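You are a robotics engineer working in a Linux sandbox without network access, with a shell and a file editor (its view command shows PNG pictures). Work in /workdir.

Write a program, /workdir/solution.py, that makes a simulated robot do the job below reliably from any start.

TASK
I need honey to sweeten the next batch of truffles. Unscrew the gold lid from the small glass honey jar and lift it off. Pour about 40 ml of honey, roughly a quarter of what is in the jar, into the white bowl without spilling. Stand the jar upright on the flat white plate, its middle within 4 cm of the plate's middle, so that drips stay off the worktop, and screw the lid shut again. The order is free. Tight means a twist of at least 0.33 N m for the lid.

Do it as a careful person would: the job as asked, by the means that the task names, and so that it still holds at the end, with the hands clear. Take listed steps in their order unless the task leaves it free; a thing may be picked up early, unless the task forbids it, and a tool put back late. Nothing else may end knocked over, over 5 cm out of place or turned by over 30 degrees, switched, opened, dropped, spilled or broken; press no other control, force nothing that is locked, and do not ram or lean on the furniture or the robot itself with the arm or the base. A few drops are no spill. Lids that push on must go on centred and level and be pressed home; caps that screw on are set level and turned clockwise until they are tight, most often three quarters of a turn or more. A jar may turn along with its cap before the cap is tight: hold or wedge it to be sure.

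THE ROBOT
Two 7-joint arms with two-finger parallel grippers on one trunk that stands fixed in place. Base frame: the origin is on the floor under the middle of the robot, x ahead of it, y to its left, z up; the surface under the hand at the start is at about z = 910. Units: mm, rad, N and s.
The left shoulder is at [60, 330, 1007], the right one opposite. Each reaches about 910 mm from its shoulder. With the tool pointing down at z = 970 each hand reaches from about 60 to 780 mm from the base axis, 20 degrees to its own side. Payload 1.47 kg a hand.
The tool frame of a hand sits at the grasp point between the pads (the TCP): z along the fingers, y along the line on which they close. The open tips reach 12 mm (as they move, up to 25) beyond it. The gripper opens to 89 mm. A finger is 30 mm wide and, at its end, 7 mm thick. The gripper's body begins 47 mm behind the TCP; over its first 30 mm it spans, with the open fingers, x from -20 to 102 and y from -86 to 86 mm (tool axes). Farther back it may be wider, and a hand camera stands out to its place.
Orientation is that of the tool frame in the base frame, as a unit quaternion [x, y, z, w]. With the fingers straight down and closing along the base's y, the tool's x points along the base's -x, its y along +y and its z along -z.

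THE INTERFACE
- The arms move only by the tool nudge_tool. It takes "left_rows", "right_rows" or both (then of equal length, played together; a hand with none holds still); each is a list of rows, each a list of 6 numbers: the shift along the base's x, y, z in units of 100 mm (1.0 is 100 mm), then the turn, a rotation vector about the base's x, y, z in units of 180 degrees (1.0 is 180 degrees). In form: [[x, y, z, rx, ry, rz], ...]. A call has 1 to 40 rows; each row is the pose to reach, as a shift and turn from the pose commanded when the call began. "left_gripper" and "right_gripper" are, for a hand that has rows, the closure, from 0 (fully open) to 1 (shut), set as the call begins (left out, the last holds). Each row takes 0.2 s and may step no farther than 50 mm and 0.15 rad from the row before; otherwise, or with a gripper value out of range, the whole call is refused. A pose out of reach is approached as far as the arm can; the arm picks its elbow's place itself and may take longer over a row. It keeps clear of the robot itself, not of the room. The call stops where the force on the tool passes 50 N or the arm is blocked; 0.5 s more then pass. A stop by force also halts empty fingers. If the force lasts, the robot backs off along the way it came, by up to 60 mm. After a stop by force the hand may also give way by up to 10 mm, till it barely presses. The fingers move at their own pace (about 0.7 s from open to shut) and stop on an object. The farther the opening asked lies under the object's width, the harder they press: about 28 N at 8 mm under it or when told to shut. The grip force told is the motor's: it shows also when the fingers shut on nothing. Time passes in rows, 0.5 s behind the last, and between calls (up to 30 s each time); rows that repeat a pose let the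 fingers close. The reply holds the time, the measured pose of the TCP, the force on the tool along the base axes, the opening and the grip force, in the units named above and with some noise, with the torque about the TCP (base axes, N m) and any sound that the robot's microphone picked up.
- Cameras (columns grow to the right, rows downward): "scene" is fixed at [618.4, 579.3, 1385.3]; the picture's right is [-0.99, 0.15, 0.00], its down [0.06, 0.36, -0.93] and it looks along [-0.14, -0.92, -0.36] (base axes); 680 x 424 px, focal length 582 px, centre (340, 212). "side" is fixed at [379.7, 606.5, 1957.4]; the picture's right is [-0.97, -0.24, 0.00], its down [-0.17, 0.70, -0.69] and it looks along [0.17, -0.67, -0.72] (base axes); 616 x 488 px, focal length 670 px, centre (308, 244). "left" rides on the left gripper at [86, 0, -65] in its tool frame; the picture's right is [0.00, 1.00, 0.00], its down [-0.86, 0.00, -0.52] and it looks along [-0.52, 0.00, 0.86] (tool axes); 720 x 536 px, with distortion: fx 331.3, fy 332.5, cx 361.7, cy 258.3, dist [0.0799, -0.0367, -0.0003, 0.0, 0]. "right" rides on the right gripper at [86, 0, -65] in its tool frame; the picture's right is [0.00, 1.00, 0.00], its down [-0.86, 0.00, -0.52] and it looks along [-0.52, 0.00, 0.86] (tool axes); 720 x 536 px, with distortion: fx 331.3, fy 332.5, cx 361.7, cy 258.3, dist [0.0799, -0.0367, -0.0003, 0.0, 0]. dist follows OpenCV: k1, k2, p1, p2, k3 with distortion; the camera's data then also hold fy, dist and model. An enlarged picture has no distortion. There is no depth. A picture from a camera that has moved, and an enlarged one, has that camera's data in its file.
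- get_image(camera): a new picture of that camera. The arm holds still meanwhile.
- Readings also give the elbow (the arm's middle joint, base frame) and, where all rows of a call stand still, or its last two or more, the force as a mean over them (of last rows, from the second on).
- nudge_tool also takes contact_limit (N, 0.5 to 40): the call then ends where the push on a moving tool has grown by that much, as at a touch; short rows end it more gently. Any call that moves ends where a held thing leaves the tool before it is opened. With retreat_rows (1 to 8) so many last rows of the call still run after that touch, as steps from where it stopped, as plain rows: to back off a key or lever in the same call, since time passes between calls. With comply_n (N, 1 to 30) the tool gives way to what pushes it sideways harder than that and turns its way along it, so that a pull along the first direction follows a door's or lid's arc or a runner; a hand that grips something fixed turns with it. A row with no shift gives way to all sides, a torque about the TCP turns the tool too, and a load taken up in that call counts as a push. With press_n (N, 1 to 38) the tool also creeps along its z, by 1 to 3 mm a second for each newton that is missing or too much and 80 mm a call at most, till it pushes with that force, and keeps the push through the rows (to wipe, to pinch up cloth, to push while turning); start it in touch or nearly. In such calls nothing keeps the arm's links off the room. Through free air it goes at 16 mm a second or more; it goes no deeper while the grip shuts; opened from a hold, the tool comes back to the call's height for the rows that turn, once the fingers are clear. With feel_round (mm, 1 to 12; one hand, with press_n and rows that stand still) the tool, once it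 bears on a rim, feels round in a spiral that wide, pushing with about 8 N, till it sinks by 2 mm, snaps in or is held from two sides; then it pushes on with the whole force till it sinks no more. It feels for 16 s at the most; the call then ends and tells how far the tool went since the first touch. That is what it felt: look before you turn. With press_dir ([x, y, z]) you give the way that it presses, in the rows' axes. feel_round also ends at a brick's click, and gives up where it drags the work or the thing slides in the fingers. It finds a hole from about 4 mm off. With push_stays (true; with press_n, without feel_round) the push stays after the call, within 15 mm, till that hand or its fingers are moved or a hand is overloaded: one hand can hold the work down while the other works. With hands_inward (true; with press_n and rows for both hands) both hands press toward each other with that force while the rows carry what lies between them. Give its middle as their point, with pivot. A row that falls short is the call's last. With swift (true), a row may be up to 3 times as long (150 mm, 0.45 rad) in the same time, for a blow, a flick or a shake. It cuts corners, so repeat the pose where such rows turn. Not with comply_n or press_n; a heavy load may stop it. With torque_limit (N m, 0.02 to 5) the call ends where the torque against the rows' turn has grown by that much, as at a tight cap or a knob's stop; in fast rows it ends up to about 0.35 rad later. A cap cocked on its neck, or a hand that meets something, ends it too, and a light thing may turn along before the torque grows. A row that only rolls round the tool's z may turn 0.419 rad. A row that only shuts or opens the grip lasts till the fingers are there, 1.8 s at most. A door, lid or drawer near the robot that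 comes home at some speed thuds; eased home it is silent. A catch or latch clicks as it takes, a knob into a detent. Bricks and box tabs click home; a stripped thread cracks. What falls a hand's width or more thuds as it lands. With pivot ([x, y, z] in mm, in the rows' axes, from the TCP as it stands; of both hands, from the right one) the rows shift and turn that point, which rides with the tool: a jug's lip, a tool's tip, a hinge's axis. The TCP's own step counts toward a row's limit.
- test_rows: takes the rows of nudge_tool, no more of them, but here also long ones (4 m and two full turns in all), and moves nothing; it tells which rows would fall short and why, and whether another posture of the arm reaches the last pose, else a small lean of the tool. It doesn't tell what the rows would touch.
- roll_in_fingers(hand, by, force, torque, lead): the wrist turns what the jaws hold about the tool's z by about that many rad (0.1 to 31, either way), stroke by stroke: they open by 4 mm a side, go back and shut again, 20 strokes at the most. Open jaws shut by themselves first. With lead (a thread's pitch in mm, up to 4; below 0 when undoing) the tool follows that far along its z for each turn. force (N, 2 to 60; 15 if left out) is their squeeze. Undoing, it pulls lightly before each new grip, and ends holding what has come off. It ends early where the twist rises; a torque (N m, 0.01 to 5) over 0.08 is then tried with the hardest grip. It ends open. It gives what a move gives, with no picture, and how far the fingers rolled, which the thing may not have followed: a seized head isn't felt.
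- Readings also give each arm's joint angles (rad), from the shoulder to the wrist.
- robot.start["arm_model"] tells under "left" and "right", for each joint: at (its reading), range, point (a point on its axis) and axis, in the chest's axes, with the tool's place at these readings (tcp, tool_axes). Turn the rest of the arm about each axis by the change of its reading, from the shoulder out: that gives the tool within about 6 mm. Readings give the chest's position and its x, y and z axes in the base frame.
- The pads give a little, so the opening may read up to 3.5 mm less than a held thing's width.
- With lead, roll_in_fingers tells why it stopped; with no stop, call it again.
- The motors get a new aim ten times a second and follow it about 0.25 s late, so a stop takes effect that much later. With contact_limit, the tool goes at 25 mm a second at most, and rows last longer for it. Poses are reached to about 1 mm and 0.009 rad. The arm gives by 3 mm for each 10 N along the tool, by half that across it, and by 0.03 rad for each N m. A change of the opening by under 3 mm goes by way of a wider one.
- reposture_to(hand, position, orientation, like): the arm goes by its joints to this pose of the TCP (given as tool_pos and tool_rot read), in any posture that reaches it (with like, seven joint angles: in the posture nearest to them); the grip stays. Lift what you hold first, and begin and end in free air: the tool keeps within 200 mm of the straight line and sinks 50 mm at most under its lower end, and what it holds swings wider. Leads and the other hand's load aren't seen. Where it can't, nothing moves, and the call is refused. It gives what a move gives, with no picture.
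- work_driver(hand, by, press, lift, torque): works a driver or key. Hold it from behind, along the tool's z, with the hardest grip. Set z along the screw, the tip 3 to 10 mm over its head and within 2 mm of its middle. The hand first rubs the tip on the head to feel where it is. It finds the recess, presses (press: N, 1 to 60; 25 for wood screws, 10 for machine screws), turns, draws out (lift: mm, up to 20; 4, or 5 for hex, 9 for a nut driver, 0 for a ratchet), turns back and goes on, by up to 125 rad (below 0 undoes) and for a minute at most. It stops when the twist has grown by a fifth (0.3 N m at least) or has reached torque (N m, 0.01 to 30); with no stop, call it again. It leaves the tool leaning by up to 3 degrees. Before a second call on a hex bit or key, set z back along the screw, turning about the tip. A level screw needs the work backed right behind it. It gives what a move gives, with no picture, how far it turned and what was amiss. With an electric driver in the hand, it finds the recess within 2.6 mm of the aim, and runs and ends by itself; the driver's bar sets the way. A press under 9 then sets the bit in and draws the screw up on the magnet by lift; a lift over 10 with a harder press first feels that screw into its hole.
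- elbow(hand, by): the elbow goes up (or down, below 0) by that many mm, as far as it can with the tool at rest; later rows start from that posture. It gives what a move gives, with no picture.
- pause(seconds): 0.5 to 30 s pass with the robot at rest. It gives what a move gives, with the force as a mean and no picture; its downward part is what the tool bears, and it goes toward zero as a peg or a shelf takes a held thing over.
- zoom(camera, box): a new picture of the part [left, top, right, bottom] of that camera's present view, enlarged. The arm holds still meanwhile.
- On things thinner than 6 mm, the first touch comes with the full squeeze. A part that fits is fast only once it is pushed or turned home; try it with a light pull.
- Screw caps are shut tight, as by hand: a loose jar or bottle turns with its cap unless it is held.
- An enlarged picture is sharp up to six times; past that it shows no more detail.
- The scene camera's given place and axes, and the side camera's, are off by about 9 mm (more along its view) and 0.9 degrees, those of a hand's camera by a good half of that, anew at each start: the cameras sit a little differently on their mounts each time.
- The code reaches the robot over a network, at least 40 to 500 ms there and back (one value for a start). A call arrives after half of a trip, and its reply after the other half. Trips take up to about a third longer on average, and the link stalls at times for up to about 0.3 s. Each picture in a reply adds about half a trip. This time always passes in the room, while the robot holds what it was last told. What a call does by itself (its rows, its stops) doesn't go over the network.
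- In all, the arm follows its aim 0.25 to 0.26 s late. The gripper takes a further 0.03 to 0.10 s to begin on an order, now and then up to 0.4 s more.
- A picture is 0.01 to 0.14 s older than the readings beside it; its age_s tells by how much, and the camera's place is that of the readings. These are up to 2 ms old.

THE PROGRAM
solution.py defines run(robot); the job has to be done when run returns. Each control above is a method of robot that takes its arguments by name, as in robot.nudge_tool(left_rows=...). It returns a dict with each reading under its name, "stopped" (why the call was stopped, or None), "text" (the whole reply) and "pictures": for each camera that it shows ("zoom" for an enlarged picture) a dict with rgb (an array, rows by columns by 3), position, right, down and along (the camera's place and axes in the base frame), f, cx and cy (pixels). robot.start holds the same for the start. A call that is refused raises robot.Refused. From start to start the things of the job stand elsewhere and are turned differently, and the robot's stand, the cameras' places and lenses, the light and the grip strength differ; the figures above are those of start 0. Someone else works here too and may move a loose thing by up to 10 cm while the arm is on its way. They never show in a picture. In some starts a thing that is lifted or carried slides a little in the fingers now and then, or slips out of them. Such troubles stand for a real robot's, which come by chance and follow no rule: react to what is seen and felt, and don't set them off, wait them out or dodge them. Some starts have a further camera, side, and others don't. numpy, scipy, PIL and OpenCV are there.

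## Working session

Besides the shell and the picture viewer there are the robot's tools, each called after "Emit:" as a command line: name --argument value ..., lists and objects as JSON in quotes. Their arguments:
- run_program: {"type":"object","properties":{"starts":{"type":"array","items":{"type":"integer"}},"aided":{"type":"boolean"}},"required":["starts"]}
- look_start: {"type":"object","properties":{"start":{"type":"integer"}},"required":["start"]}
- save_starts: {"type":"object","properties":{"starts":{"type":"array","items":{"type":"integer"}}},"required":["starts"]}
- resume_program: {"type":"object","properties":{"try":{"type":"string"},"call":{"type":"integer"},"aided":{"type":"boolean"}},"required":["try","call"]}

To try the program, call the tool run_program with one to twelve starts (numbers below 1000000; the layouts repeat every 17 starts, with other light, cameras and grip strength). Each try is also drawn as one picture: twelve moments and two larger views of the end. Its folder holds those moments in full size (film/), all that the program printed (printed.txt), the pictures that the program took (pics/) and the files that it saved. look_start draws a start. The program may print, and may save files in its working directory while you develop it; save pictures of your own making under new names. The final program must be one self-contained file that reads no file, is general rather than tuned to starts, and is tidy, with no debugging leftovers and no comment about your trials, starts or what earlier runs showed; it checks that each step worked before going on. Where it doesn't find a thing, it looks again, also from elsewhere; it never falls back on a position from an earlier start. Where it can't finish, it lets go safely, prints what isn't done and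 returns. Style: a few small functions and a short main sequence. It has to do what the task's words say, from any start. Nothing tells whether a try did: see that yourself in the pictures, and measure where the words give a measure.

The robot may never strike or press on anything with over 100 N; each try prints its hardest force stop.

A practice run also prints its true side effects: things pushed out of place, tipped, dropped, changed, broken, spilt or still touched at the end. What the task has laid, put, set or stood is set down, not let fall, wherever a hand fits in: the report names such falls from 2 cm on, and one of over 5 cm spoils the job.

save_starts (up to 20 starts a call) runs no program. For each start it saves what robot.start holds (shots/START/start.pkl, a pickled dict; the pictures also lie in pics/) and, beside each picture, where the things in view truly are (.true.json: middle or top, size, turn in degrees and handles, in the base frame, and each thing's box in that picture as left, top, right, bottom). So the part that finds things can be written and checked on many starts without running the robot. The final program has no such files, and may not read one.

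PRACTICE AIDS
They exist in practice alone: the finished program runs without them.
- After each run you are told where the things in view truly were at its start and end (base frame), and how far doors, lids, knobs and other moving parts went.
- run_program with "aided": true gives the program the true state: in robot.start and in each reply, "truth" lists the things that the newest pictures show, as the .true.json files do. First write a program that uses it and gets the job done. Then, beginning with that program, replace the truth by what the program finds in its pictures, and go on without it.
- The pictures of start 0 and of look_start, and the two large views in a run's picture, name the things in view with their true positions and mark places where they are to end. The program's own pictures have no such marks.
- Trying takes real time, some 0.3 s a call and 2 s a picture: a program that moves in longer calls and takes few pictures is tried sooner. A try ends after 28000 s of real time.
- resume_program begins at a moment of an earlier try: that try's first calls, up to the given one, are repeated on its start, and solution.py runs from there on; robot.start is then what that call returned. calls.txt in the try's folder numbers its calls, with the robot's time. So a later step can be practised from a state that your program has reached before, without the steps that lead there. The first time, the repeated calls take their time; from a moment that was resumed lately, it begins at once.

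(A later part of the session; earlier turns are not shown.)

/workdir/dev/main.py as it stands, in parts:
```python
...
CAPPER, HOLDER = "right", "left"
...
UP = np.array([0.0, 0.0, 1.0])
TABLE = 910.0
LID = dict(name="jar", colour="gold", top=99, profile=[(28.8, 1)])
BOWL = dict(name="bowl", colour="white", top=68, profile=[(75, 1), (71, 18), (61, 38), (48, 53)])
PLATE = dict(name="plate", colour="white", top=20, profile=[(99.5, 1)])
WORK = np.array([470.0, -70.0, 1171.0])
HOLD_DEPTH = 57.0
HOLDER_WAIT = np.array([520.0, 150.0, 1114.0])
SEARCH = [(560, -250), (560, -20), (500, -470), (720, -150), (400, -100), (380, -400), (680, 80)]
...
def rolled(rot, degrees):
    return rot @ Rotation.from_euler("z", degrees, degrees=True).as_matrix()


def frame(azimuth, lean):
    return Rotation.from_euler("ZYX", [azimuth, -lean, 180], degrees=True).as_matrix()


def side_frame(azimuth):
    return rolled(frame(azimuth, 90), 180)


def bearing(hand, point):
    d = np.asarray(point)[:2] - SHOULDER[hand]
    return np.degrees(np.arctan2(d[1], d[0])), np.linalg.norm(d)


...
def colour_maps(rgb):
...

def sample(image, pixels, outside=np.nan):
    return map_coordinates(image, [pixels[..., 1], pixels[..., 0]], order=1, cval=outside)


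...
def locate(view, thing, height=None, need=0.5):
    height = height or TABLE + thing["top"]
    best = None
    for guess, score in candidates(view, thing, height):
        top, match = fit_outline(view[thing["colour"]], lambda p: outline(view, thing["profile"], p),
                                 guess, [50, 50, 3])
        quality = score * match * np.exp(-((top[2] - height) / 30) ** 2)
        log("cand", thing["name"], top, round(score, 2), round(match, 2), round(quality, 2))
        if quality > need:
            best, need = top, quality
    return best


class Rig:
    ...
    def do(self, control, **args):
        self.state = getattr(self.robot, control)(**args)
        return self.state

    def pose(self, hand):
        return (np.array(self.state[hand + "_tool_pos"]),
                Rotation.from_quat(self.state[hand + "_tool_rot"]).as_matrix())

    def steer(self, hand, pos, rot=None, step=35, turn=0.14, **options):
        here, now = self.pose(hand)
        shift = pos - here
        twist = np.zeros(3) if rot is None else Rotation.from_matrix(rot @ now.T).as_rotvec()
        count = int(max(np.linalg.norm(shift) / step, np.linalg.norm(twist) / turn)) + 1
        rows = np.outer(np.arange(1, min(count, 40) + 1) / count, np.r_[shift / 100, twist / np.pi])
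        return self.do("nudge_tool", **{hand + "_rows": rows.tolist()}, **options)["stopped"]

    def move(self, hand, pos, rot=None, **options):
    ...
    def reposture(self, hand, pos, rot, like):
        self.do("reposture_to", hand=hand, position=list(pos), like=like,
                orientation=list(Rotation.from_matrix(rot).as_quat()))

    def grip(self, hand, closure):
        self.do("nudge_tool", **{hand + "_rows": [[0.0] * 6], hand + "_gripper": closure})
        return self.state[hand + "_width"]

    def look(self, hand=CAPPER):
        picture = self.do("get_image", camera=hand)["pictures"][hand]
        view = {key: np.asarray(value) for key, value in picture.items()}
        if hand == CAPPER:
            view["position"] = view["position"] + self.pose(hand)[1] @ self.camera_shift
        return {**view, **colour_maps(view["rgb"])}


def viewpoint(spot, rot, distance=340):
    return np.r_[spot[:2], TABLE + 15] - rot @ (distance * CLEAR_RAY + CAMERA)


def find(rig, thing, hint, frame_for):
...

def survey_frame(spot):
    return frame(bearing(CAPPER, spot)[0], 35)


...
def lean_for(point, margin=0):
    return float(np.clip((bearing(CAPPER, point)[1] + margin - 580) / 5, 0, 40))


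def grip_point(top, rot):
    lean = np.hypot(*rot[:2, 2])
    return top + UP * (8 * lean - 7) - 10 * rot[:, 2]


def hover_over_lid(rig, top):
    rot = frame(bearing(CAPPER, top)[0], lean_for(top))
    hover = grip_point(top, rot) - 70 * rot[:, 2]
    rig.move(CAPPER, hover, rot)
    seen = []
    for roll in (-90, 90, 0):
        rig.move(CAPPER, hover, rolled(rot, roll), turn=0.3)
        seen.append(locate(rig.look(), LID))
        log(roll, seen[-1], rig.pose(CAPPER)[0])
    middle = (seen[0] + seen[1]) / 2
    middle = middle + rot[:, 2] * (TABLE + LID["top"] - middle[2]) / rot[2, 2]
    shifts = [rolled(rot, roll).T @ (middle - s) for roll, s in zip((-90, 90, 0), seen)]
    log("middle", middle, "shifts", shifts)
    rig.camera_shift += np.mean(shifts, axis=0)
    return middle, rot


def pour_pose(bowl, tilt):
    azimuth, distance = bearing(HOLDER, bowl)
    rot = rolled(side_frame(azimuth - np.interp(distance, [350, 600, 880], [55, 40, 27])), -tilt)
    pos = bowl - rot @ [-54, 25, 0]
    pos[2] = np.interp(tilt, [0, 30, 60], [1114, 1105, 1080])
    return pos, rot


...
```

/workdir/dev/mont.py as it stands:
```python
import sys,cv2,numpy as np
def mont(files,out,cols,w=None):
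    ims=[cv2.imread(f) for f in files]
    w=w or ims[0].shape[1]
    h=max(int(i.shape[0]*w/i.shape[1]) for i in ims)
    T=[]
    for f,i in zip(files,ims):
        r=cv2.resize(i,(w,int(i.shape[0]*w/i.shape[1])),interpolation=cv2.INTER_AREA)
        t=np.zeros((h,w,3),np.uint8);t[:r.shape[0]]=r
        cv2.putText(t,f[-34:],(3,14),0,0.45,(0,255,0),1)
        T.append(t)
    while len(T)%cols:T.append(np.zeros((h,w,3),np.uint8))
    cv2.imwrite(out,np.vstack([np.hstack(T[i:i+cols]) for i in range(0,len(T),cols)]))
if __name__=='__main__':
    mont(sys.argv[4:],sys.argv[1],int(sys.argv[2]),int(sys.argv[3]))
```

```bash
cd /workdir; ls -l --time-style=full-iso runs/013_start*/printed.txt | awk '{print $7,$9}'; python3 - <<'E'
s=open('dev/main.py').read()
s=s.replace('picture = self.do("get_image", camera=hand)["pictures"][hand]','picture = self.robot.get_image(camera=hand)["pictures"][hand]')
open('dev/main.py','w').write(s)
E
cat > dev/dbg.py <<'E'

import pickle as _pk
np.set_printoptions(precision=1, suppress=True, linewidth=220)
_f = open('log.txt', 'w', buffering=1)
def log(*a): print('   #', *a, file=_f)
_n = [0]
class _Proxy:
    def __init__(s, robot): s._r = robot; s.start = robot.start; s.Refused = robot.Refused
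    def __getattr__(s, control):
        def call(**args):
            o = getattr(s._r, control)(**args); _n[0] += 1
            a = {k: (len(v) if 'rows' in k else v) for k, v in args.items() if k not in ('position', 'orientation', 'like')}
            t = f"[{_n[0]}] t{o.get('t')} {control} {a}"
            if control in ('get_image', 'zoom'):
                p = list(o['pictures'].values())[0]
                cv2.imwrite(f'v{_n[0]:03d}.png', p['rgb'][..., ::-1])
                _pk.dump(({k: v for k, v in p.items() if k != 'rgb'}, {k: v for k, v in s._last.items() if k not in ('pictures', 'arm_model')}), open(f'v{_n[0]:03d}.pkl', 'wb'))
                print(t, file=_f); return o
            if 'left_tool_pos' not in o:
                print(t, o['text'], file=_f); return o
            s._last = o
            for h in ('left', 'right'):
                t += f"\n      {h[0].upper()} p{o[h+'_tool_pos']} F{o.get(h+'_mean force', o[h+'_ft_force'])} T{o[h+'_ft_torque']} w{o[h+'_width']} g{o[h+'_grasp_force']} q{np.round(o[h+'_joint angles'],1)}"
            extra = [l for l in o['text'].split('\n') if l and not l.startswith(('t:', 'left_', 'right_', 'chest', 'head')) and 'joints allow' not in l]
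            print(t, *extra, sep='\n      ', file=_f)
            return o
        return call
_init = Rig.__init__
def _init2(self, robot):
    p = _Proxy(robot); p._last = robot.start; _init(self, p)
Rig.__init__ = _init2
E
cat dev/main.py dev/dbg.py dev/x1.py > solution.py
```

```text
14:20:52.455005195 runs/013_start1/printed.txt
14:21:28.823006934 runs/013_start11/printed.txt
14:21:28.911006938 runs/013_start12/printed.txt
14:20:49.251005042 runs/013_start15/printed.txt
14:20:15.631003435 runs/013_start2/printed.txt
14:20:16.699003486 runs/013_start3/printed.txt
14:21:30.559007017 runs/013_start4/printed.txt
14:20:16.191003461 runs/013_start5/printed.txt
14:20:52.127005179 runs/013_start6/printed.txt
14:20:17.139003507 runs/013_start7/printed.txt
14:20:50.387005096 runs/013_start8/printed.txt
14:21:32.603007114 runs/013_start9/printed.txt
```

Emit:
run_program --starts '[15]'

```text
start 15: the program crashed; ended at 27 s after 19 calls; force stops 0; side effects: none; picture: runs/014_start15/film.png
truly, at the start (base frame, mm): honey jar middle [725.0, -85.0, 958.0], turned 54.0 degrees; cereal bowl middle [477.0, -50.0, 944.0], turned 132.0 degrees; side plate top [583.0, -388.0, 916.0], turned 11.0 degrees; spark button middle [485.0, 299.0, 920.0], slid to -0.0 (shut 0.0, open 3.0)
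truly, at the end (base frame, mm): honey jar middle [725.0, -85.0, 958.0], turned 54.0 degrees; cereal bowl middle [477.0, -50.0, 944.0], turned 132.0 degrees; side plate top [583.0, -388.0, 916.0], turned 11.0 degrees; lid middle [725.0, -85.0, 1002.0], turned 54.0 degrees; small burner cap middle [615.0, 294.0, 938.0], turned -90.0 degrees; spark button middle [485.0, 299.0, 920.0], slid to -0.0 (shut 0.0, open 3.0); front right hob knob middle [487.0, 363.0, 927.0], turned to 0.0 degrees (shut 0.0, open 160.0); pan support middle [715.0, 302.0, 934.0], turned -90.0 degrees; side plate middle [583.0, -388.0, 920.0], turned 11.0 degrees; back right hob knob middle [487.0, 419.0, 927.0], turned to 0.0 degrees (shut 0.0, open 160.0); large burner cap middle [815.0, 294.0, 938.0], turned -90.0 degrees; orange middle [780.0, 418.0, 1007.0], turned 30.0 degrees; back left hob knob middle [487.0, 475.0, 927.0], turned to 0.0 degrees (shut 0.0, open 160.0); orange middle [738.0, 477.0, 1004.0], turned -44.0 degrees; bunch of spotted bananas middle [873.0, -489.0, 1072.0], turned -108.0 degrees; wire masher middle [925.0, -378.0, 1328.0], turned -90.0 degrees
truly, parts that move: spark button slides from 0 (shut) to 3 (open) mm: -0 at the start, -0 to -0 on the way, -0 at the end; front right hob knob turns from 0 (shut) to 160 (open) degrees: 0 at the start, 0 to 0 on the way, 0 at the end; back right hob knob turns from 0 (shut) to 160 (open) degrees: 0 at the start, 0 to 0 on the way, 0 at the end; back left hob knob turns from 0 (shut) to 160 (open) degrees: 0 at the start, 0 to 0 on the way, 0 at the end; food processor dial turns from 0 (shut) to 60 (open) degrees: 0 at the start, 0 to 0 on the way, 0 at the end; drive spindle turns from 0 (shut) to 360 (open) degrees: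 -0 at the start, -0 to -0 on the way, -0 at the end
Traceback (most recent call last):
  File "solution.py", line 277, in run
    top, rot = hover_over_lid(rig, top)
               ~~~~~~~~~~~~~~^^^^^^^^^^
  File "solution.py", line 210, in hover_over_lid
    rig.move(CAPPER, hover, rolled(rot, roll), turn=0.3)
    ~~~~~~~~^^^^^^^^^^^^^^^^^^^^^^^^^^^^^^^^^^^^^^^^^^^^
  File "solution.py", line 155, in move
    raise Failure(f"the {hand} hand does not reach {np.round(pos)}")
<run_path>.Failure: the right hand does not reach [ 696.  -97. 1078.]
```

```bash
cd /workdir; grep -v "^      L" runs/014_start15/log.txt | cut -c1-260
```

```text
[1] t4.6 reposture_to {'hand': 'left'}
      R p[328.1, -213.3, 1277.6] F[-0.2, 0.4, 0.5] T[-0.02, -0.01, 0.02] w88.6 g0.0 q[ 1.4 -0.5 -0.6  1.4 -0.3  2.1 -2.4]
[2] t7.6 reposture_to {'hand': 'right'}
      R p[412.5, -273.4, 1142.1] F[0.0, -0.2, -0.7] T[-0.03, 0.0, -0.02] w88.6 g0.0 q[-0.2 -0.9  0.2  2.5  0.4  1.  -0.3]
[3] t8.4 nudge_tool {'right_rows': 1}
      R p[412.2, -274.4, 1141.9] F[-0.3, -0.4, -0.4] T[-0.01, 0.03, -0.01] w88.6 g0.1 q[-0.2 -0.9  0.2  2.5  0.4  1.  -0.3]
[4] tNone get_image {'camera': 'right'}
   # cand jar [ 638. -521. 1009.] 0.09 0.0 0.0
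   # cand jar [ 290. -488. 1009.] 0.09 0.0 0.0
   # cand jar [ 380. -545. 1009.] 0.09 0.0 0.0
[5] t10.3 nudge_tool {'right_rows': 6}
      R p[432.9, -95.8, 1143.3] F[0.2, 1.0, -0.3] T[-0.05, 0.01, -0.02] w88.6 g0.0 q[-0.1 -0.6  0.5  2.3  0.5  0.9 -0.3]
[6] tNone get_image {'camera': 'right'}
   # cand jar [ 719.2  -82.1 1008.3] 0.23 0.25 0.06
   # cand jar [ 200.  -20. 1009.] 0.18 0.0 0.0
   # cand jar [ 200.   70. 1009.] 0.14 0.0 0.0
[7] t13.1 nudge_tool {'right_rows': 10}
      R p[358.5, -424.9, 1143.2] F[-0.3, 0.6, 0.3] T[-0.05, -0.03, -0.03] w88.6 g0.1 q[-0.5 -1.1  0.1  2.5  0.2  1.  -0.2]
[8] tNone get_image {'camera': 'right'}
   # cand jar [ 200. -413. 1009.] 0.18 0.0 0.0
   # cand jar [ 203. -440. 1009.] 0.14 0.0 0.0
   # cand jar [ 203. -386. 1009.] 0.13 0.0 0.0
[9] t16.0 nudge_tool {'right_rows': 10}
      R p[577.0, -190.5, 1141.4] F[0.5, 0.6, 0.7] T[-0.03, 0.04, -0.02] w88.6 g0.1 q[-0.3 -0.3  0.5  2.   0.2  0.7 -0.2]
[10] tNone get_image {'camera': 'right'}
   # cand jar [ 730.2  -83.2 1009.3] 0.99 0.83 0.82
   # cand jar [ 726.9  -86.3 1004.7] 0.27 0.61 0.16
   # cand jar [ 701.  -86. 1009.] 0.23 0.0 0.0
[11] tNone get_image {'camera': 'right'}
   # cand bowl [481.  -50.4 982.2] 0.61 0.67 0.4
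   # cand bowl [ 593.2 -336.9 1010.2] 0.56 0.68 0.12
   # cand bowl [498.8  29.3 978.6] 0.29 0.0 0.0
   # cand plate [ 588.  -386.7  934.2] 0.81 0.82 0.65
   # cand plate [438.8  -7.  896.1] 0.46 0.69 0.09
   # cand plate [455.2  92.7 929.9] 0.25 0.04 0.01
[12] t18.9 nudge_tool {'right_rows': 5}
      R p[695.9, -97.4, 1076.4] F[0.1, 0.0, -0.1] T[-0.02, -0.02, 0.02] w88.6 g0.0 q[-0.1  0.4  0.6  1.5 -0.3  0.9  0.2]
[13] tNone get_image {'camera': 'right'}
   # cand jar [ 729.3  -84.7 1009.5] 0.99 0.85 0.84
   # cand jar [ 713. -104. 1009.] 0.24 0.0 0.0
   # cand jar [ 704.  -77. 1009.] 0.2 0.0 0.0
[14] t20.6 nudge_tool {'right_rows': 1}
      R p[695.4, -95.8, 1078.3] F[-1.1, 0.1, 0.5] T[-0.02, -0.02, -0.03] w88.6 g0.1 q[-0.1  0.4  0.6  1.4 -0.3  0.9  0.2]
[15] t22.4 nudge_tool {'right_rows': 6}
      R p[695.4, -96.6, 1076.8] F[-0.4, 0.6, -0.4] T[-0.01, 0.03, -0.03] w88.6 g0.0 q[-0.3  0.5  0.9  1.4 -0.5  0.9 -1.3]
[16] tNone get_image {'camera': 'right'}
   # cand jar [ 724.1  -82.5 1007.3] 0.99 0.92 0.91
   # cand jar [ 695.  -74. 1009.] 0.25 0.0 0.0
   # cand jar [ 719.  -53. 1009.] 0.21 0.0 0.0
   # -90 [ 724.1  -82.5 1007.3] [ 695.4  -96.6 1076.8]
[17] t25.4 nudge_tool {'right_rows': 11}
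      R p[695.9, -97.6, 1077.3] F[0.9, 0.1, -0.8] T[0.0, -0.01, 0.0] w88.6 g0.2 q[-0.5  1.2  1.9  1.4 -1.6  1.6 -3.1]
      right hand out of reach, approached as far as the arm can: row 8 (row 8: joint 7 at its end (1 is at the shoulder); short by 0.0 mm and 0.209 rad)
[18] t26.1 nudge_tool {'right_rows': 4}
      R p[695.7, -97.3, 1077.1] F[-0.7, -0.3, -0.2] T[0.02, 0.0, -0.02] w88.6 g0.0 q[-0.5  1.2  1.9  1.4 -1.6  1.6 -3.1]
      right hand out of reach, approached as far as the arm can: row 1 (row 1: joint 7 at its end (1 is at the shoulder); short by 1.0 mm and 0.262 rad)
[19] t26.9 nudge_tool {'right_rows': 4}
      R p[695.8, -97.3, 1077.1] F[-0.2, -0.7, 0.6] T[0.01, 0.01, 0.02] w88.6 g0.1 q[-0.5  1.2  1.9  1.4 -1.6  1.6 -3.1]
      right hand out of reach, approached as far as the arm can: row 1 (row 1: joint 7 at its end (1 is at the shoulder); short by 0.0 mm and 0.262 rad)
```

```bash
cd /workdir; python3 - <<'E'
s=open('dev/main.py').read()
a=s.index('def hover_over_lid'); b=s.index('def pour_pose')
s=s[:a]+'''def aim_at_lid(rig, top):
    rot = frame(bearing(CAPPER, top)[0], lean_for(top))
    hover = grip_point(top, rot) - 70 * rot[:, 2]
    rows, seen = [], []
    for roll in (0, -65, 65):
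        rig.move(CAPPER, hover, rolled(rot, roll), turn=0.14 if roll == 0 else 0.3)
        spot = locate(rig.look(), LID)
        if spot is None or np.linalg.norm(spot - top) > 30:
            return None
        rows.append(np.c_[np.eye(3)[:, :2], -rig.pose(CAPPER)[1]])
        seen.append(spot - UP * (TABLE + LID["top"]))
    rows, seen = np.vstack(rows), np.hstack(seen)
    answer = np.linalg.lstsq(rows, seen, rcond=None)[0]
    log("aim", answer, rows @ answer - seen)
    if np.abs(rows @ answer - seen).max() > 4:
        return None
    rig.camera_shift += answer[2:]
    top = np.r_[answer[:2], TABLE + LID["top"]]
    rig.move(CAPPER, grip_point(top, rot) - 50 * rot[:, 2], rot)
    return top


'''+s[b:]
s=s.replace('''        view = {key: np.asarray(value) for key, value in picture.items()}
        if hand == CAPPER:
            view["position"] = view["position"] + self.pose(hand)[1] @ self.camera_shift
        return {**view, **colour_maps(view["rgb"])}
''','''        return make_view(picture, self.pose(hand)[1] @ self.camera_shift * (hand == CAPPER))
''')
s=s.replace('''def sample(''','''def make_view(picture, shift=0.0):
    view = {key: np.asarray(value) for key, value in picture.items()}
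    return {**view, **colour_maps(view["rgb"]), "position": view["position"] + shift}


def sample(''')
s=s.replace('''def survey_frame''','''def first_sight(robot, thing):
    for hand in (CAPPER, HOLDER):
        top = locate(make_view(robot.start["pictures"][hand]), thing)
        if top is not None:
            return top


def survey_frame''')
s=s.replace('''        log("cand", thing["name"], top, round(score, 2), round(match, 2), round(quality, 2))''','''        if quality > .15: log("cand", thing["name"], top, round(score, 2), round(match, 2), round(quality, 2))''')
open('dev/main.py','w').write(s)
E
cat > dev/x1.py <<'E'

def run(robot):
    rig = Rig(robot)
    top, bowl, plate = [first_sight(robot, t) for t in (LID, BOWL, PLATE)]
    rig.reposture(HOLDER, HOLDER_WAIT + [0, 0, 60], side_frame(-75), [.3, -.1, -.4, 2.3, 1.6, 1.4, .9])
    spot = SEARCH[0] if top is None else top
    rot = survey_frame(spot)
    rig.reposture(CAPPER, viewpoint(spot, rot), rot, [0, -.6, 0, 2, 0, 1.3, 0])
    for i in range(3):
        hint = find(rig, LID, top, survey_frame)
        top = aim_at_lid(rig, hint)
        if top is not None: break
        top = hint
    print('lid', top, 'shift', rig.camera_shift, i)
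    rot = frame(bearing(CAPPER, top)[0], lean_for(top))
    if rig.steer(CAPPER, grip_point(top, rot), rot, step=6, contact_limit=10): return print('stopped in descent')
    locate(rig.look(), LID)
    rig.grip(CAPPER, 1)
    locate(rig.look(), LID)
    lean = lean_for(top)
    if not rig.steer(CAPPER, grip_point(top, rot) + 95 * UP, step=20):
        locate(rig.look(), LID, 1104)
        rot = frame(15, lean)
        if not rig.steer(CAPPER, grip_point(WORK, rot), rot):
            locate(rig.look(), LID, WORK[2])
            rig.move(HOLDER, WORK - UP * HOLD_DEPTH - 90 * side_frame(-75)[:, 2], side_frame(-75))
            rig.look(HOLDER)
    print(rig.state['stopped'])
    rig.do('pause', seconds=2)
    print(locate(rig.look(), LID, WORK[2]), rig.state['right_width'], rig.state['right_mean force'])
E
cat dev/main.py dev/dbg.py dev/x1.py > solution.py
```

```text
(no output)
```

Emit:
run_program --starts '[15,2,7,9]'

```text
start 15: the program ran to its end; ended at 33 s after 23 calls; force stops 0; side effects: honey jar/cap is still touched; picture: runs/015_start15/film.png
truly, at the start (base frame, mm): honey jar middle [725.0, -85.0, 958.0], turned 54.0 degrees; cereal bowl middle [477.0, -50.0, 944.0], turned 132.0 degrees; side plate top [583.0, -388.0, 916.0], turned 11.0 degrees; spark button middle [485.0, 299.0, 920.0], slid to -0.0 (shut 0.0, open 3.0)
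truly, at the end (base frame, mm): honey jar middle [471.0, -71.0, 1120.0], turned 48.0 degrees; cereal bowl middle [477.0, -50.0, 944.0], turned 132.0 degrees; side plate top [583.0, -388.0, 916.0], turned 11.0 degrees; lid middle [471.0, -72.0, 1165.0], turned 48.0 degrees; small burner cap middle [615.0, 294.0, 938.0], turned -90.0 degrees; side plate middle [583.0, -388.0, 920.0], turned 11.0 degrees; pan support middle [715.0, 302.0, 934.0], turned -90.0 degrees
truly, parts that move: spark button slides from 0 (shut) to 3 (open) mm: -0 at the start, -0 to -0 on the way, -0 at the end; front right hob knob turns from 0 (shut) to 160 (open) degrees: 0 at the start, 0 to 0 on the way, 0 at the end; back right hob knob turns from 0 (shut) to 160 (open) degrees: 0 at the start, 0 to 0 on the way, 0 at the end; back left hob knob turns from 0 (shut) to 160 (open) degrees: 0 at the start, 0 to 0 on the way, 0 at the end
lid [ 724.9  -86.3 1009. ] shift [-4.4  0.3 -1.7] 0
None
[ 471.4  -73.2 1172.7] 59.3 [0.02, 0.1, -4.1]

start 2: the program ran to its end; ended at 47 s after 38 calls; force stops 0; side effects: honey jar/cap is still touched; picture: runs/015_start2/film.png
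truly, at the start (base frame, mm): honey jar middle [402.0, -87.0, 958.0], turned -39.0 degrees; cereal bowl middle [399.0, 53.0, 944.0], turned 91.0 degrees; side plate top [723.0, -168.0, 916.0], turned -70.0 degrees; lid middle [402.0, -87.0, 1002.0], turned -39.0 degrees; spark button middle [435.0, 299.0, 920.0], slid to -0.0 (shut 0.0, open 3.0); small burner cap middle [565.0, 294.0, 938.0], turned -90.0 degrees; front right hob knob middle [437.0, 363.0, 927.0], turned to 0.0 degrees (shut 0.0, open 160.0); back right hob knob middle [437.0, 419.0, 927.0], turned to 0.0 degrees (shut 0.0, open 160.0); pan support middle [665.0, 302.0, 934.0], turned -90.0 degrees
truly, at the end (base frame, mm): honey jar middle [472.0, -69.0, 1122.0], turned -60.0 degrees; cereal bowl middle [399.0, 53.0, 944.0], turned 91.0 degrees; side plate top [723.0, -168.0, 916.0], turned -70.0 degrees; lid middle [472.0, -69.0, 1166.0], turned -60.0 degrees; small burner cap middle [565.0, 294.0, 938.0], turned -90.0 degrees; side plate middle [723.0, -168.0, 920.0], turned -70.0 degrees; pan support middle [665.0, 302.0, 934.0], turned -90.0 degrees; back right hob knob middle [437.0, 419.0, 927.0], turned to 0.0 degrees (shut 0.0, open 160.0)
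truly, parts that move: spark button slides from 0 (shut) to 3 (open) mm: -0 at the start, -0 to -0 on the way, -0 at the end; front right hob knob turns from 0 (shut) to 160 (open) degrees: 0 at the start, 0 to 0 on the way, 0 at the end; back right hob knob turns from 0 (shut) to 160 (open) degrees: 0 at the start, 0 to 0 on the way, 0 at the end; back left hob knob turns from 0 (shut) to 160 (open) degrees: 0 at the start, 0 to 0 on the way, 0 at the end
lid [ 403.   -83.9 1003.8] shift [0. 0. 0.] 2
None
None 58.4 [0.09, -0.05, -3.93]

start 7: the program ran to its end; ended at 46 s after 26 calls; force stops 0; side effects: honey jar is still touched; honey jar/cap is still touched; picture: runs/015_start7/film.png
truly, at the start (base frame, mm): honey jar middle [335.0, -434.0, 958.0], turned -105.0 degrees; cereal bowl middle [626.0, -335.0, 944.0], turned -116.0 degrees; side plate top [440.0, -592.0, 916.0], turned -90.0 degrees; lid middle [335.0, -434.0, 1002.0], turned -105.0 degrees; spark button middle [385.0, 199.0, 920.0], slid to -0.0 (shut 0.0, open 3.0); side plate middle [440.0, -592.0, 920.0], turned -90.0 degrees; small burner cap middle [515.0, 194.0, 938.0], turned -90.0 degrees; front right hob knob middle [387.0, 263.0, 927.0], turned to 0.0 degrees (shut 0.0, open 160.0); food processor dial middle [48.0, -629.0, 981.0], turned to 0.0 degrees (shut 0.0, open 60.0); back right hob knob middle [387.0, 319.0, 927.0], turned to 0.0 degrees (shut 0.0, open 160.0)
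truly, at the end (base frame, mm): honey jar middle [417.0, -221.0, 1094.0], turned -82.0 degrees; cereal bowl middle [626.0, -335.0, 944.0], turned -116.0 degrees; side plate top [440.0, -592.0, 916.0], turned -90.0 degrees; lid middle [417.0, -221.0, 1138.0], turned -82.0 degrees; small burner cap middle [515.0, 194.0, 938.0], turned -90.0 degrees; pan support middle [615.0, 202.0, 934.0], turned -90.0 degrees; back right hob knob middle [387.0, 319.0, 927.0], turned to 0.0 degrees (shut 0.0, open 160.0); large burner cap middle [715.0, 194.0, 938.0], turned -90.0 degrees; orange middle [680.0, 318.0, 1007.0], turned 30.0 degrees; back left hob knob middle [387.0, 375.0, 927.0], turned to 0.0 degrees (shut 0.0, open 160.0); orange middle [638.0, 377.0, 1004.0], turned -44.0 degrees; side plate middle [440.0, -592.0, 920.0], turned -90.0 degrees
truly, parts that move: spark button slides from 0 (shut) to 3 (open) mm: -0 at the start, -0 to -0 on the way, -0 at the end; front right hob knob turns from 0 (shut) to 160 (open) degrees: 0 at the start, 0 to 0 on the way, 0 at the end; food processor dial turns from 0 (shut) to 60 (open) degrees: 0 at the start, 0 to 0 on the way, 0 at the end; back right hob knob turns from 0 (shut) to 160 (open) degrees: 0 at the start, 0 to 0 on the way, 0 at the end; back left hob knob turns from 0 (shut) to 160 (open) degrees: 0 at the start, 0 to 0 on the way, 0 at the end; oven timer dial turns from 0 (shut) to 270 (open) degrees: 0 at the start, 0 to 0 on the way, 0 at the end
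lid [ 330.  -439.5 1002.6] shift [0. 0. 0.] 2
None
None 58.5 [0.24, 0.0, -4.04]

start 9: the program ran to its end; ended at 41 s after 24 calls; force stops 0; side effects: honey jar/cap is still touched; picture: runs/015_start9/film.png
truly, at the start (base frame, mm): honey jar middle [703.0, -160.0, 958.0], turned -143.0 degrees; cereal bowl middle [524.0, -163.0, 944.0], turned 175.0 degrees; side plate top [495.0, -429.0, 916.0], turned 30.0 degrees; lid middle [703.0, -160.0, 1002.0], turned -143.0 degrees; food processor dial middle [148.0, -529.0, 981.0], turned to 0.0 degrees (shut 0.0, open 60.0); side plate middle [495.0, -429.0, 920.0], turned 30.0 degrees; spark button middle [485.0, 299.0, 920.0], slid to -0.0 (shut 0.0, open 3.0); small burner cap middle [615.0, 294.0, 938.0], turned -90.0 degrees
truly, at the end (base frame, mm): honey jar middle [472.0, -72.0, 1122.0], turned -142.0 degrees; cereal bowl middle [524.0, -163.0, 944.0], turned 175.0 degrees; side plate top [495.0, -429.0, 916.0], turned 30.0 degrees; lid middle [472.0, -71.0, 1166.0], turned -142.0 degrees; spark button middle [485.0, 299.0, 920.0], slid to -0.0 (shut 0.0, open 3.0); small burner cap middle [615.0, 294.0, 938.0], turned -90.0 degrees; front right hob knob middle [487.0, 363.0, 927.0], turned to 0.0 degrees (shut 0.0, open 160.0); pan support middle [715.0, 302.0, 934.0], turned -90.0 degrees; side plate middle [495.0, -429.0, 920.0], turned 30.0 degrees; back right hob knob middle [487.0, 419.0, 927.0], turned to 0.0 degrees (shut 0.0, open 160.0)
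truly, parts that move: food processor dial turns from 0 (shut) to 60 (open) degrees: 0 at the start, 0 to 0 on the way, 0 at the end; spark button slides from 0 (shut) to 3 (open) mm: -0 at the start, -0 to -0 on the way, -0 at the end; front right hob knob turns from 0 (shut) to 160 (open) degrees: 0 at the start, 0 to 0 on the way, 0 at the end; back right hob knob turns from 0 (shut) to 160 (open) degrees: 0 at the start, 0 to 0 on the way, 0 at the end; back left hob knob turns from 0 (shut) to 160 (open) degrees: 0 at the start, 0 to 0 on the way, 0 at the end
lid [ 702.1 -160.1 1009. ] shift [ 7.5  0.5 -7.4] 0
None
[ 471.3  -71.3 1174.2] 58.6 [-0.12, 0.09, -4.17]
```

```bash
cd /workdir; grep -v "^      L" runs/015_start2/log.txt | cut -c1-200 | grep -v "^\[.*get_image" | head -70; echo; grep -v "^      L" runs/015_start7/log.txt | cut -c1-300| grep -v "^\[.*get_image"
```

```text
   # cand jar [ 405.6  -87.  1000.6] 0.98 0.9 0.81
   # cand bowl [ 608.1 -175.7 1008.3] 0.87 0.64 0.2
   # cand bowl [400.8  51.9 971.7] 0.79 0.88 0.66
   # cand plate [ 723.1 -170.2  921.6] 0.96 1.0 0.89
[1] t5.4 reposture_to {'hand': 'left'}
      R p[340.4, -193.8, 1209.6] F[0.6, -0.5, 0.4] T[0.02, -0.01, 0.0] w88.7 g0.1 q[ 1.2 -0.5 -0.4  1.7 -0.2  1.9 -2.4]
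[2] t8.8 reposture_to {'hand': 'right'}
      R p[283.7, -173.1, 1141.9] F[0.0, -0.7, -0.9] T[-0.01, -0.01, 0.0] w88.7 g0.1 q[ 0.6 -1.2  0.   2.6  0.   1.1 -0. ]
[3] t9.6 nudge_tool {'right_rows': 1}
      R p[283.5, -172.7, 1143.2] F[-0.4, -0.5, 0.4] T[0.0, -0.02, 0.02] w88.7 g0.0 q[ 0.6 -1.2  0.   2.6  0.   1.1 -0. ]
   # cand jar [ 402.9  -83.7 1003.4] 0.99 0.88 0.84
[5] t11.5 nudge_tool {'right_rows': 5}
      R p[400.5, -84.1, 1076.2] F[-0.9, 0.0, 0.3] T[0.04, 0.0, -0.02] w88.7 g0.1 q[ 0.6 -0.2  0.1  1.9  0.   1.4 -0. ]
   # cand jar [ 398.5  -86.8 1002.1] 0.97 0.96 0.88
[7] t13.1 nudge_tool {'right_rows': 4}
      R p[405.8, -82.7, 1075.8] F[0.3, -0.8, -0.7] T[0.01, -0.03, 0.01] w88.7 g0.1 q[ 0.6 -0.2 -0.   1.9 -0.   1.4 -1.1]
   # cand jar [ 401.6  -90.1 1002.5] 0.98 0.89 0.83
[9] t15.6 nudge_tool {'right_rows': 8}
      R p[402.3, -83.6, 1076.8] F[-0.4, 0.3, -0.9] T[-0.03, -0.04, -0.02] w88.7 g0.0 q[ 0.4 -0.2  0.2  1.9  0.   1.4  1.1]
[11] t18.5 nudge_tool {'right_rows': 10}
      R p[281.8, -170.8, 1141.4] F[-0.5, 0.7, -0.7] T[0.01, 0.02, 0.0] w88.7 g0.1 q[ 0.8 -1.2 -0.1  2.6 -0.2  1.2  0.1]
   # cand jar [ 403.3  -83.3 1003.6] 0.99 0.9 0.87
[13] t20.4 nudge_tool {'right_rows': 5}
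      R p[405.0, -84.3, 1075.2] F[0.4, -1.4, 0.4] T[-0.01, -0.01, 0.03] w88.7 g0.0 q[ 0.8 -0.2 -0.2  1.9 -0.   1.4  0. ]
   # cand jar [ 398.6  -86.9 1002.7] 0.96 0.92 0.84
[15] t22.1 nudge_tool {'right_rows': 4}
      R p[402.7, -83.4, 1078.2] F[0.8, 0.7, -0.7] T[-0.02, 0.05, 0.02] w88.7 g0.1 q[ 0.9 -0.2 -0.3  1.9 -0.1  1.4 -1.1]
   # cand jar [ 401.6  -90.  1002.2] 0.97 0.88 0.81
[17] t24.6 nudge_tool {'right_rows': 8}
      R p[402.7, -82.8, 1076.6] F[-0.2, 0.0, 0.6] T[-0.01, 0.03, 0.01] w88.7 g0.2 q[ 0.7 -0.2 -0.1  1.9 -0.   1.4  1.2]
[19] t27.4 nudge_tool {'right_rows': 10}
      R p[281.1, -169.5, 1142.4] F[0.3, 0.3, 0.6] T[-0.04, -0.05, 0.0] w88.7 g0.0 q[ 1.  -1.2 -0.2  2.6 -0.3  1.2  0.3]
   # cand jar [ 403.   -83.9 1003.8] 0.99 0.89 0.86
[21] t29.4 nudge_tool {'right_rows': 5}
      R p[401.8, -84.5, 1076.1] F[-0.6, -0.3, 0.2] T[-0.03, -0.01, -0.01] w88.7 g0.1 q[ 1.1 -0.2 -0.5  1.9 -0.1  1.4  0.1]
   # cand jar [ 398.7  -87.2 1002.4] 0.97 0.9 0.83
[23] t31.1 nudge_tool {'right_rows': 4}
      R p[404.7, -84.6, 1077.4] F[0.1, 0.9, 0.3] T[0.01, 0.0, -0.02] w88.7 g0.0 q[ 1.3 -0.2 -0.6  1.9 -0.1  1.4 -1. ]
   # cand jar [ 401.4  -89.6 1002.4] 0.97 0.86 0.8
[25] t33.5 nudge_tool {'right_rows': 8}
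      R p[403.5, -83.0, 1076.7] F[0.3, -0.6, 0.6] T[0.0, -0.01, 0.01] w88.7 g0.1 q[ 1.  -0.2 -0.4  1.9 -0.1  1.4  1.2]
[27] t37.2 nudge_tool {'right_rows': 12, 'contact_limit': 10}
      R p[402.3, -84.9, 1006.6] F[-0.9, -0.1, 0.3] T[-0.02, -0.01, 0.01] w88.7 g0.0 q[ 1.1 -0.2 -0.4  2.1 -0.1  1.2  0.1]
   # cand jar [ 398.4  -87.  1003.2] 0.91 0.39 0.34
[29] t39.2 nudge_tool {'right_rows': 1, 'right_gripper': 1}
      R p[402.7, -84.4, 1007.2] F[-0.06, -0.75, 0.08] T[0.03, -0.01, -0.01] w58.4 g27.9 q[ 1.1 -0.2 -0.4  2.1 -0.1  1.2  0.1]
   # cand jar [ 408.1  -78.7 1010.2] 0.93 0.18 0.17
[31] t41.0 nudge_tool {'right_rows': 5}
      R p[401.5, -84.5, 1102.2] F[0.0, -0.4, -3.7] T[0.02, 0.01, 0.02] w58.4 g28.0 q[ 1.1 -0.2 -0.4  1.9 -0.1  1.5  0.1]
   # cand jar [ 410.2  -77.6 1106.7] 0.87 0.19 0.17
[33] t42.5 nudge_tool {'right_rows': 3}
      R p[474.1, -69.0, 1171.7] F[-0.2, 0.7, -3.4] T[-0.01, 0.0, -0.03] w58.4 g27.7 q[ 1.   0.1 -0.5  1.3  0.1  1.7  0.2]
   # cand jar [ 485.2  -64.4 1177.2] 0.94 0.18 0.16
[35] t44.4 nudge_tool {'left_rows': 5}
      R p[473.8, -68.9, 1171.7] F[-1.0, -0.3, -3.8] T[0.0, -0.03, 0.02] w58.4 g27.6 q[ 1.   0.1 -0.5  1.3  0.1  1.7  0.2]
[37] t47.2 pause {'seconds': 2}
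      R p[473.9, -68.9, 1171.8] F[0.09, -0.05, -3.93] T[-0.02, -0.02, 0.01] w58.4 g28.2 q[ 1.   0.1 -0.5  1.3  0.1  1.7  0.2]
   # cand jar [ 484.8  -64.7 1176.7] 0.93 0.21 0.19

   # cand jar [ 341.3 -424.6 1007.7] 0.99 0.81 0.79
   # cand jar [ 771.1 -510.6 1019.4] 0.68 0.49 0.29
   # cand bowl [ 631.7 -325.4  977.2] 0.93 0.96 0.89
   # cand plate [ 446.5 -581.2  927.3] 1.0 1.0 0.99
[1] t5.3 reposture_to {'hand': 'left'}
      R p[328.1, -422.3, 1236.7] F[-0.2, 0.9, -0.4] T[-0.01, -0.01, 0.02] w88.6 g0.0 q[-1.1 -0.5  0.4  1.7  0.2  2.   2.5]
[2] t12.2 reposture_to {'hand': 'right'}
      R p[200.0, -376.7, 1142.5] F[0.4, 0.1, -0.4] T[-0.02, 0.0, -0.04] w88.6 g0.1 q[ 0.5 -1.1  0.   2.3  2.7 -1.4 -2.4]
[3] t13.1 nudge_tool {'right_rows': 1}
      R p[199.4, -377.6, 1141.6] F[0.1, -0.2, -0.8] T[0.02, 0.0, 0.0] w88.6 g0.0 q[ 0.5 -1.1  0.   2.3  2.7 -1.4 -2.4]
   # cand jar [ 330.4 -439.9 1002.5] 0.98 0.9 0.85
[5] t15.6 nudge_tool {'right_rows': 5}
      R p[330.1, -440.6, 1075.9] F[1.0, 0.1, 0.0] T[0.01, 0.04, -0.05] w88.6 g0.0 q[ 1.  -0.3 -1.1  1.9  2.8 -1.4 -2.8]
   # cand jar [ 319.9 -437.6  995.8] 0.58 0.6 0.29
[7] t18.0 nudge_tool {'right_rows': 5}
      R p[192.3, -383.7, 1141.5] F[0.0, 0.5, -0.2] T[0.01, -0.01, 0.01] w88.6 g0.1 q[ 0.5 -1.1  0.   2.3  2.7 -1.5 -2.3]
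   # cand jar [ 330.4 -439.5 1001.5] 0.98 0.86 0.79
[9] t20.6 nudge_tool {'right_rows': 5}
      R p[331.0, -438.7, 1074.9] F[0.4, -0.6, -0.1] T[0.03, -0.03, 0.02] w88.6 g0.1 q[ 1.1 -0.4 -1.1  1.9  2.8 -1.5 -2.7]
   # cand jar [ 320.8 -437.5  997. ] 0.7 0.64 0.38
[11] t23.8 nudge_tool {'right_rows': 5}
      R p[193.5, -383.8, 1142.5] F[-0.7, 0.0, -1.9] T[-0.03, 0.0, 0.0] w88.6 g0.0 q[ 0.6 -1.1  0.   2.3  2.7 -1.5 -2.2]
   # cand jar [ 330.  -439.5 1002.6] 0.98 0.86 0.81
[13] t26.4 nudge_tool {'right_rows': 5}
      R p[330.6, -439.7, 1075.2] F[-0.5, -0.9, -0.6] T[0.01, -0.03, -0.03] w88.6 g0.0 q[ 1.1 -0.4 -1.1  1.9  2.8 -1.5 -2.7]
   # cand jar [ 319.8 -437.6  996.7] 0.67 0.64 0.36
[15] t31.3 nudge_tool {'right_rows': 12, 'contact_limit': 10}
      R p[328.4, -439.5, 1005.4] F[0.6, 0.2, -0.7] T[0.0, 0.01, 0.03] w88.6 g0.0 q[ 1.1 -0.5 -1.1  2.1  2.7 -1.3 -2.6]
[17] t33.8 nudge_tool {'right_rows': 1, 'right_gripper': 1}
      R p[328.4, -439.3, 1006.3] F[-0.26, -0.01, 2.04] T[0.01, -0.04, 0.0] w58.7 g27.3 q[ 1.1 -0.5 -1.1  2.1  2.7 -1.3 -2.6]
[19] t36.2 nudge_tool {'right_rows': 5}
      R p[330.3, -439.8, 1100.4] F[-0.2, 0.5, -4.0] T[0.0, 0.02, 0.03] w58.7 g27.7 q[ 1.2 -0.5 -1.1  1.8  2.7 -1.6 -2.6]
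[21] t39.6 nudge_tool {'right_rows': 12}
      R p[412.9, -220.4, 1142.5] F[-0.2, 0.0, -4.2] T[-0.01, 0.01, -0.02] w58.7 g27.3 q[ 3.1 -0.2 -2.6  1.3  3.  -1.7 -2.7]
      right hand out of reach, approached as far as the arm can: row 8 (row 8: joint 1, 5, 6 at its end (1 is at the shoulder); short by 30.0 mm and 0.052 rad)
[23] t42.0 nudge_tool {'left_rows': 5}
      R p[412.9, -220.7, 1142.0] F[0.0, 0.0, -4.0] T[0.0, 0.01, 0.0] w58.7 g26.7 q[ 3.1 -0.2 -2.6  1.3  3.  -1.7 -2.7]
[25] t45.4 pause {'seconds': 2}
      R p[412.9, -220.9, 1142.0] F[0.24, 0.0, -4.04] T[0.02, 0.02, -0.01] w58.5 g27.5 q[ 3.1 -0.2 -2.6  1.3  3.  -1.7 -2.7]
```

```bash
cd /workdir; python3 dev/mont.py dev/m.png 4 480 runs/015_start2/v{008,010,028,030,034,036}.png runs/015_start7/v{006,016,018}.png runs/015_start15/v0{14,16,21}.png; ls runs/015_start15
```

```text
calls.txt
film
film.png
log.txt
pics
printed.txt
solution.py
v004.pkl
v004.png
v006.pkl
v006.png
v008.pkl
v008.png
v010.pkl
v010.png
v013.pkl
v013.png
v015.pkl
v015.png
v017.pkl
v017.png
v019.pkl
v019.png
v021.pkl
v021.png
v023.pkl
v023.png[ WARN:0@0.092] global loadsave.cpp:275 findDecoder imread_('runs/015_start15/v014.png'): can't open/read file: check file path/integrity
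[ WARN:0@0.092] global loadsave.cpp:275 findDecoder imread_('runs/015_start15/v016.png'): can't open/read file: check file path/integrity
Traceback (most recent call last):
  File "/workdir/dev/mont.py", line 15, in <module>
    mont(sys.argv[4:],sys.argv[1],int(sys.argv[2]),int(sys.argv[3]))
    ~~~~^^^^^^^^^^^^^^^^^^^^^^^^^^^^^^^^^^^^^^^^^^^^^^^^^^^^^^^^^^^^
  File "/workdir/dev/mont.py", line 5, in mont
    h=max(int(i.shape[0]*w/i.shape[1]) for i in ims)
  File "/workdir/dev/mont.py", line 5, in <genexpr>
    h=max(int(i.shape[0]*w/i.shape[1]) for i in ims)
              ^^^^^^^
AttributeError: 'NoneType' object has no attribute 'shape'
```

View /workdir/dev/m.png

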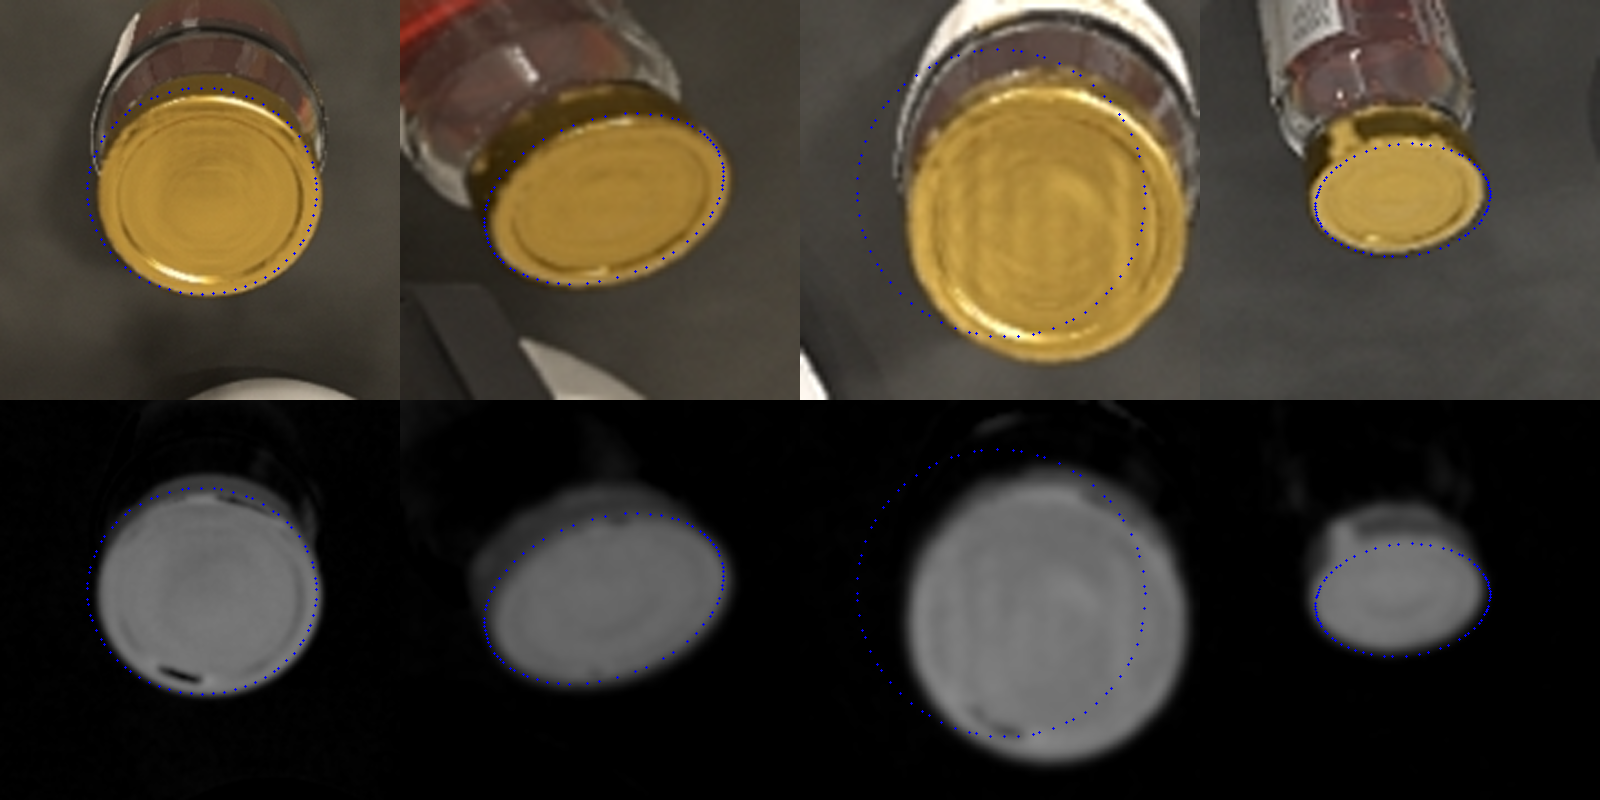

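```bash
cd /workdir; python3 dev/mont.py dev/m.png 4 480 runs/015_start2/v{008,010,028,030,034,036}.png runs/015_start7/v{006,016,018}.png runs/015_start15/v0{13,19,21}.png
```

```text
(no output)
```

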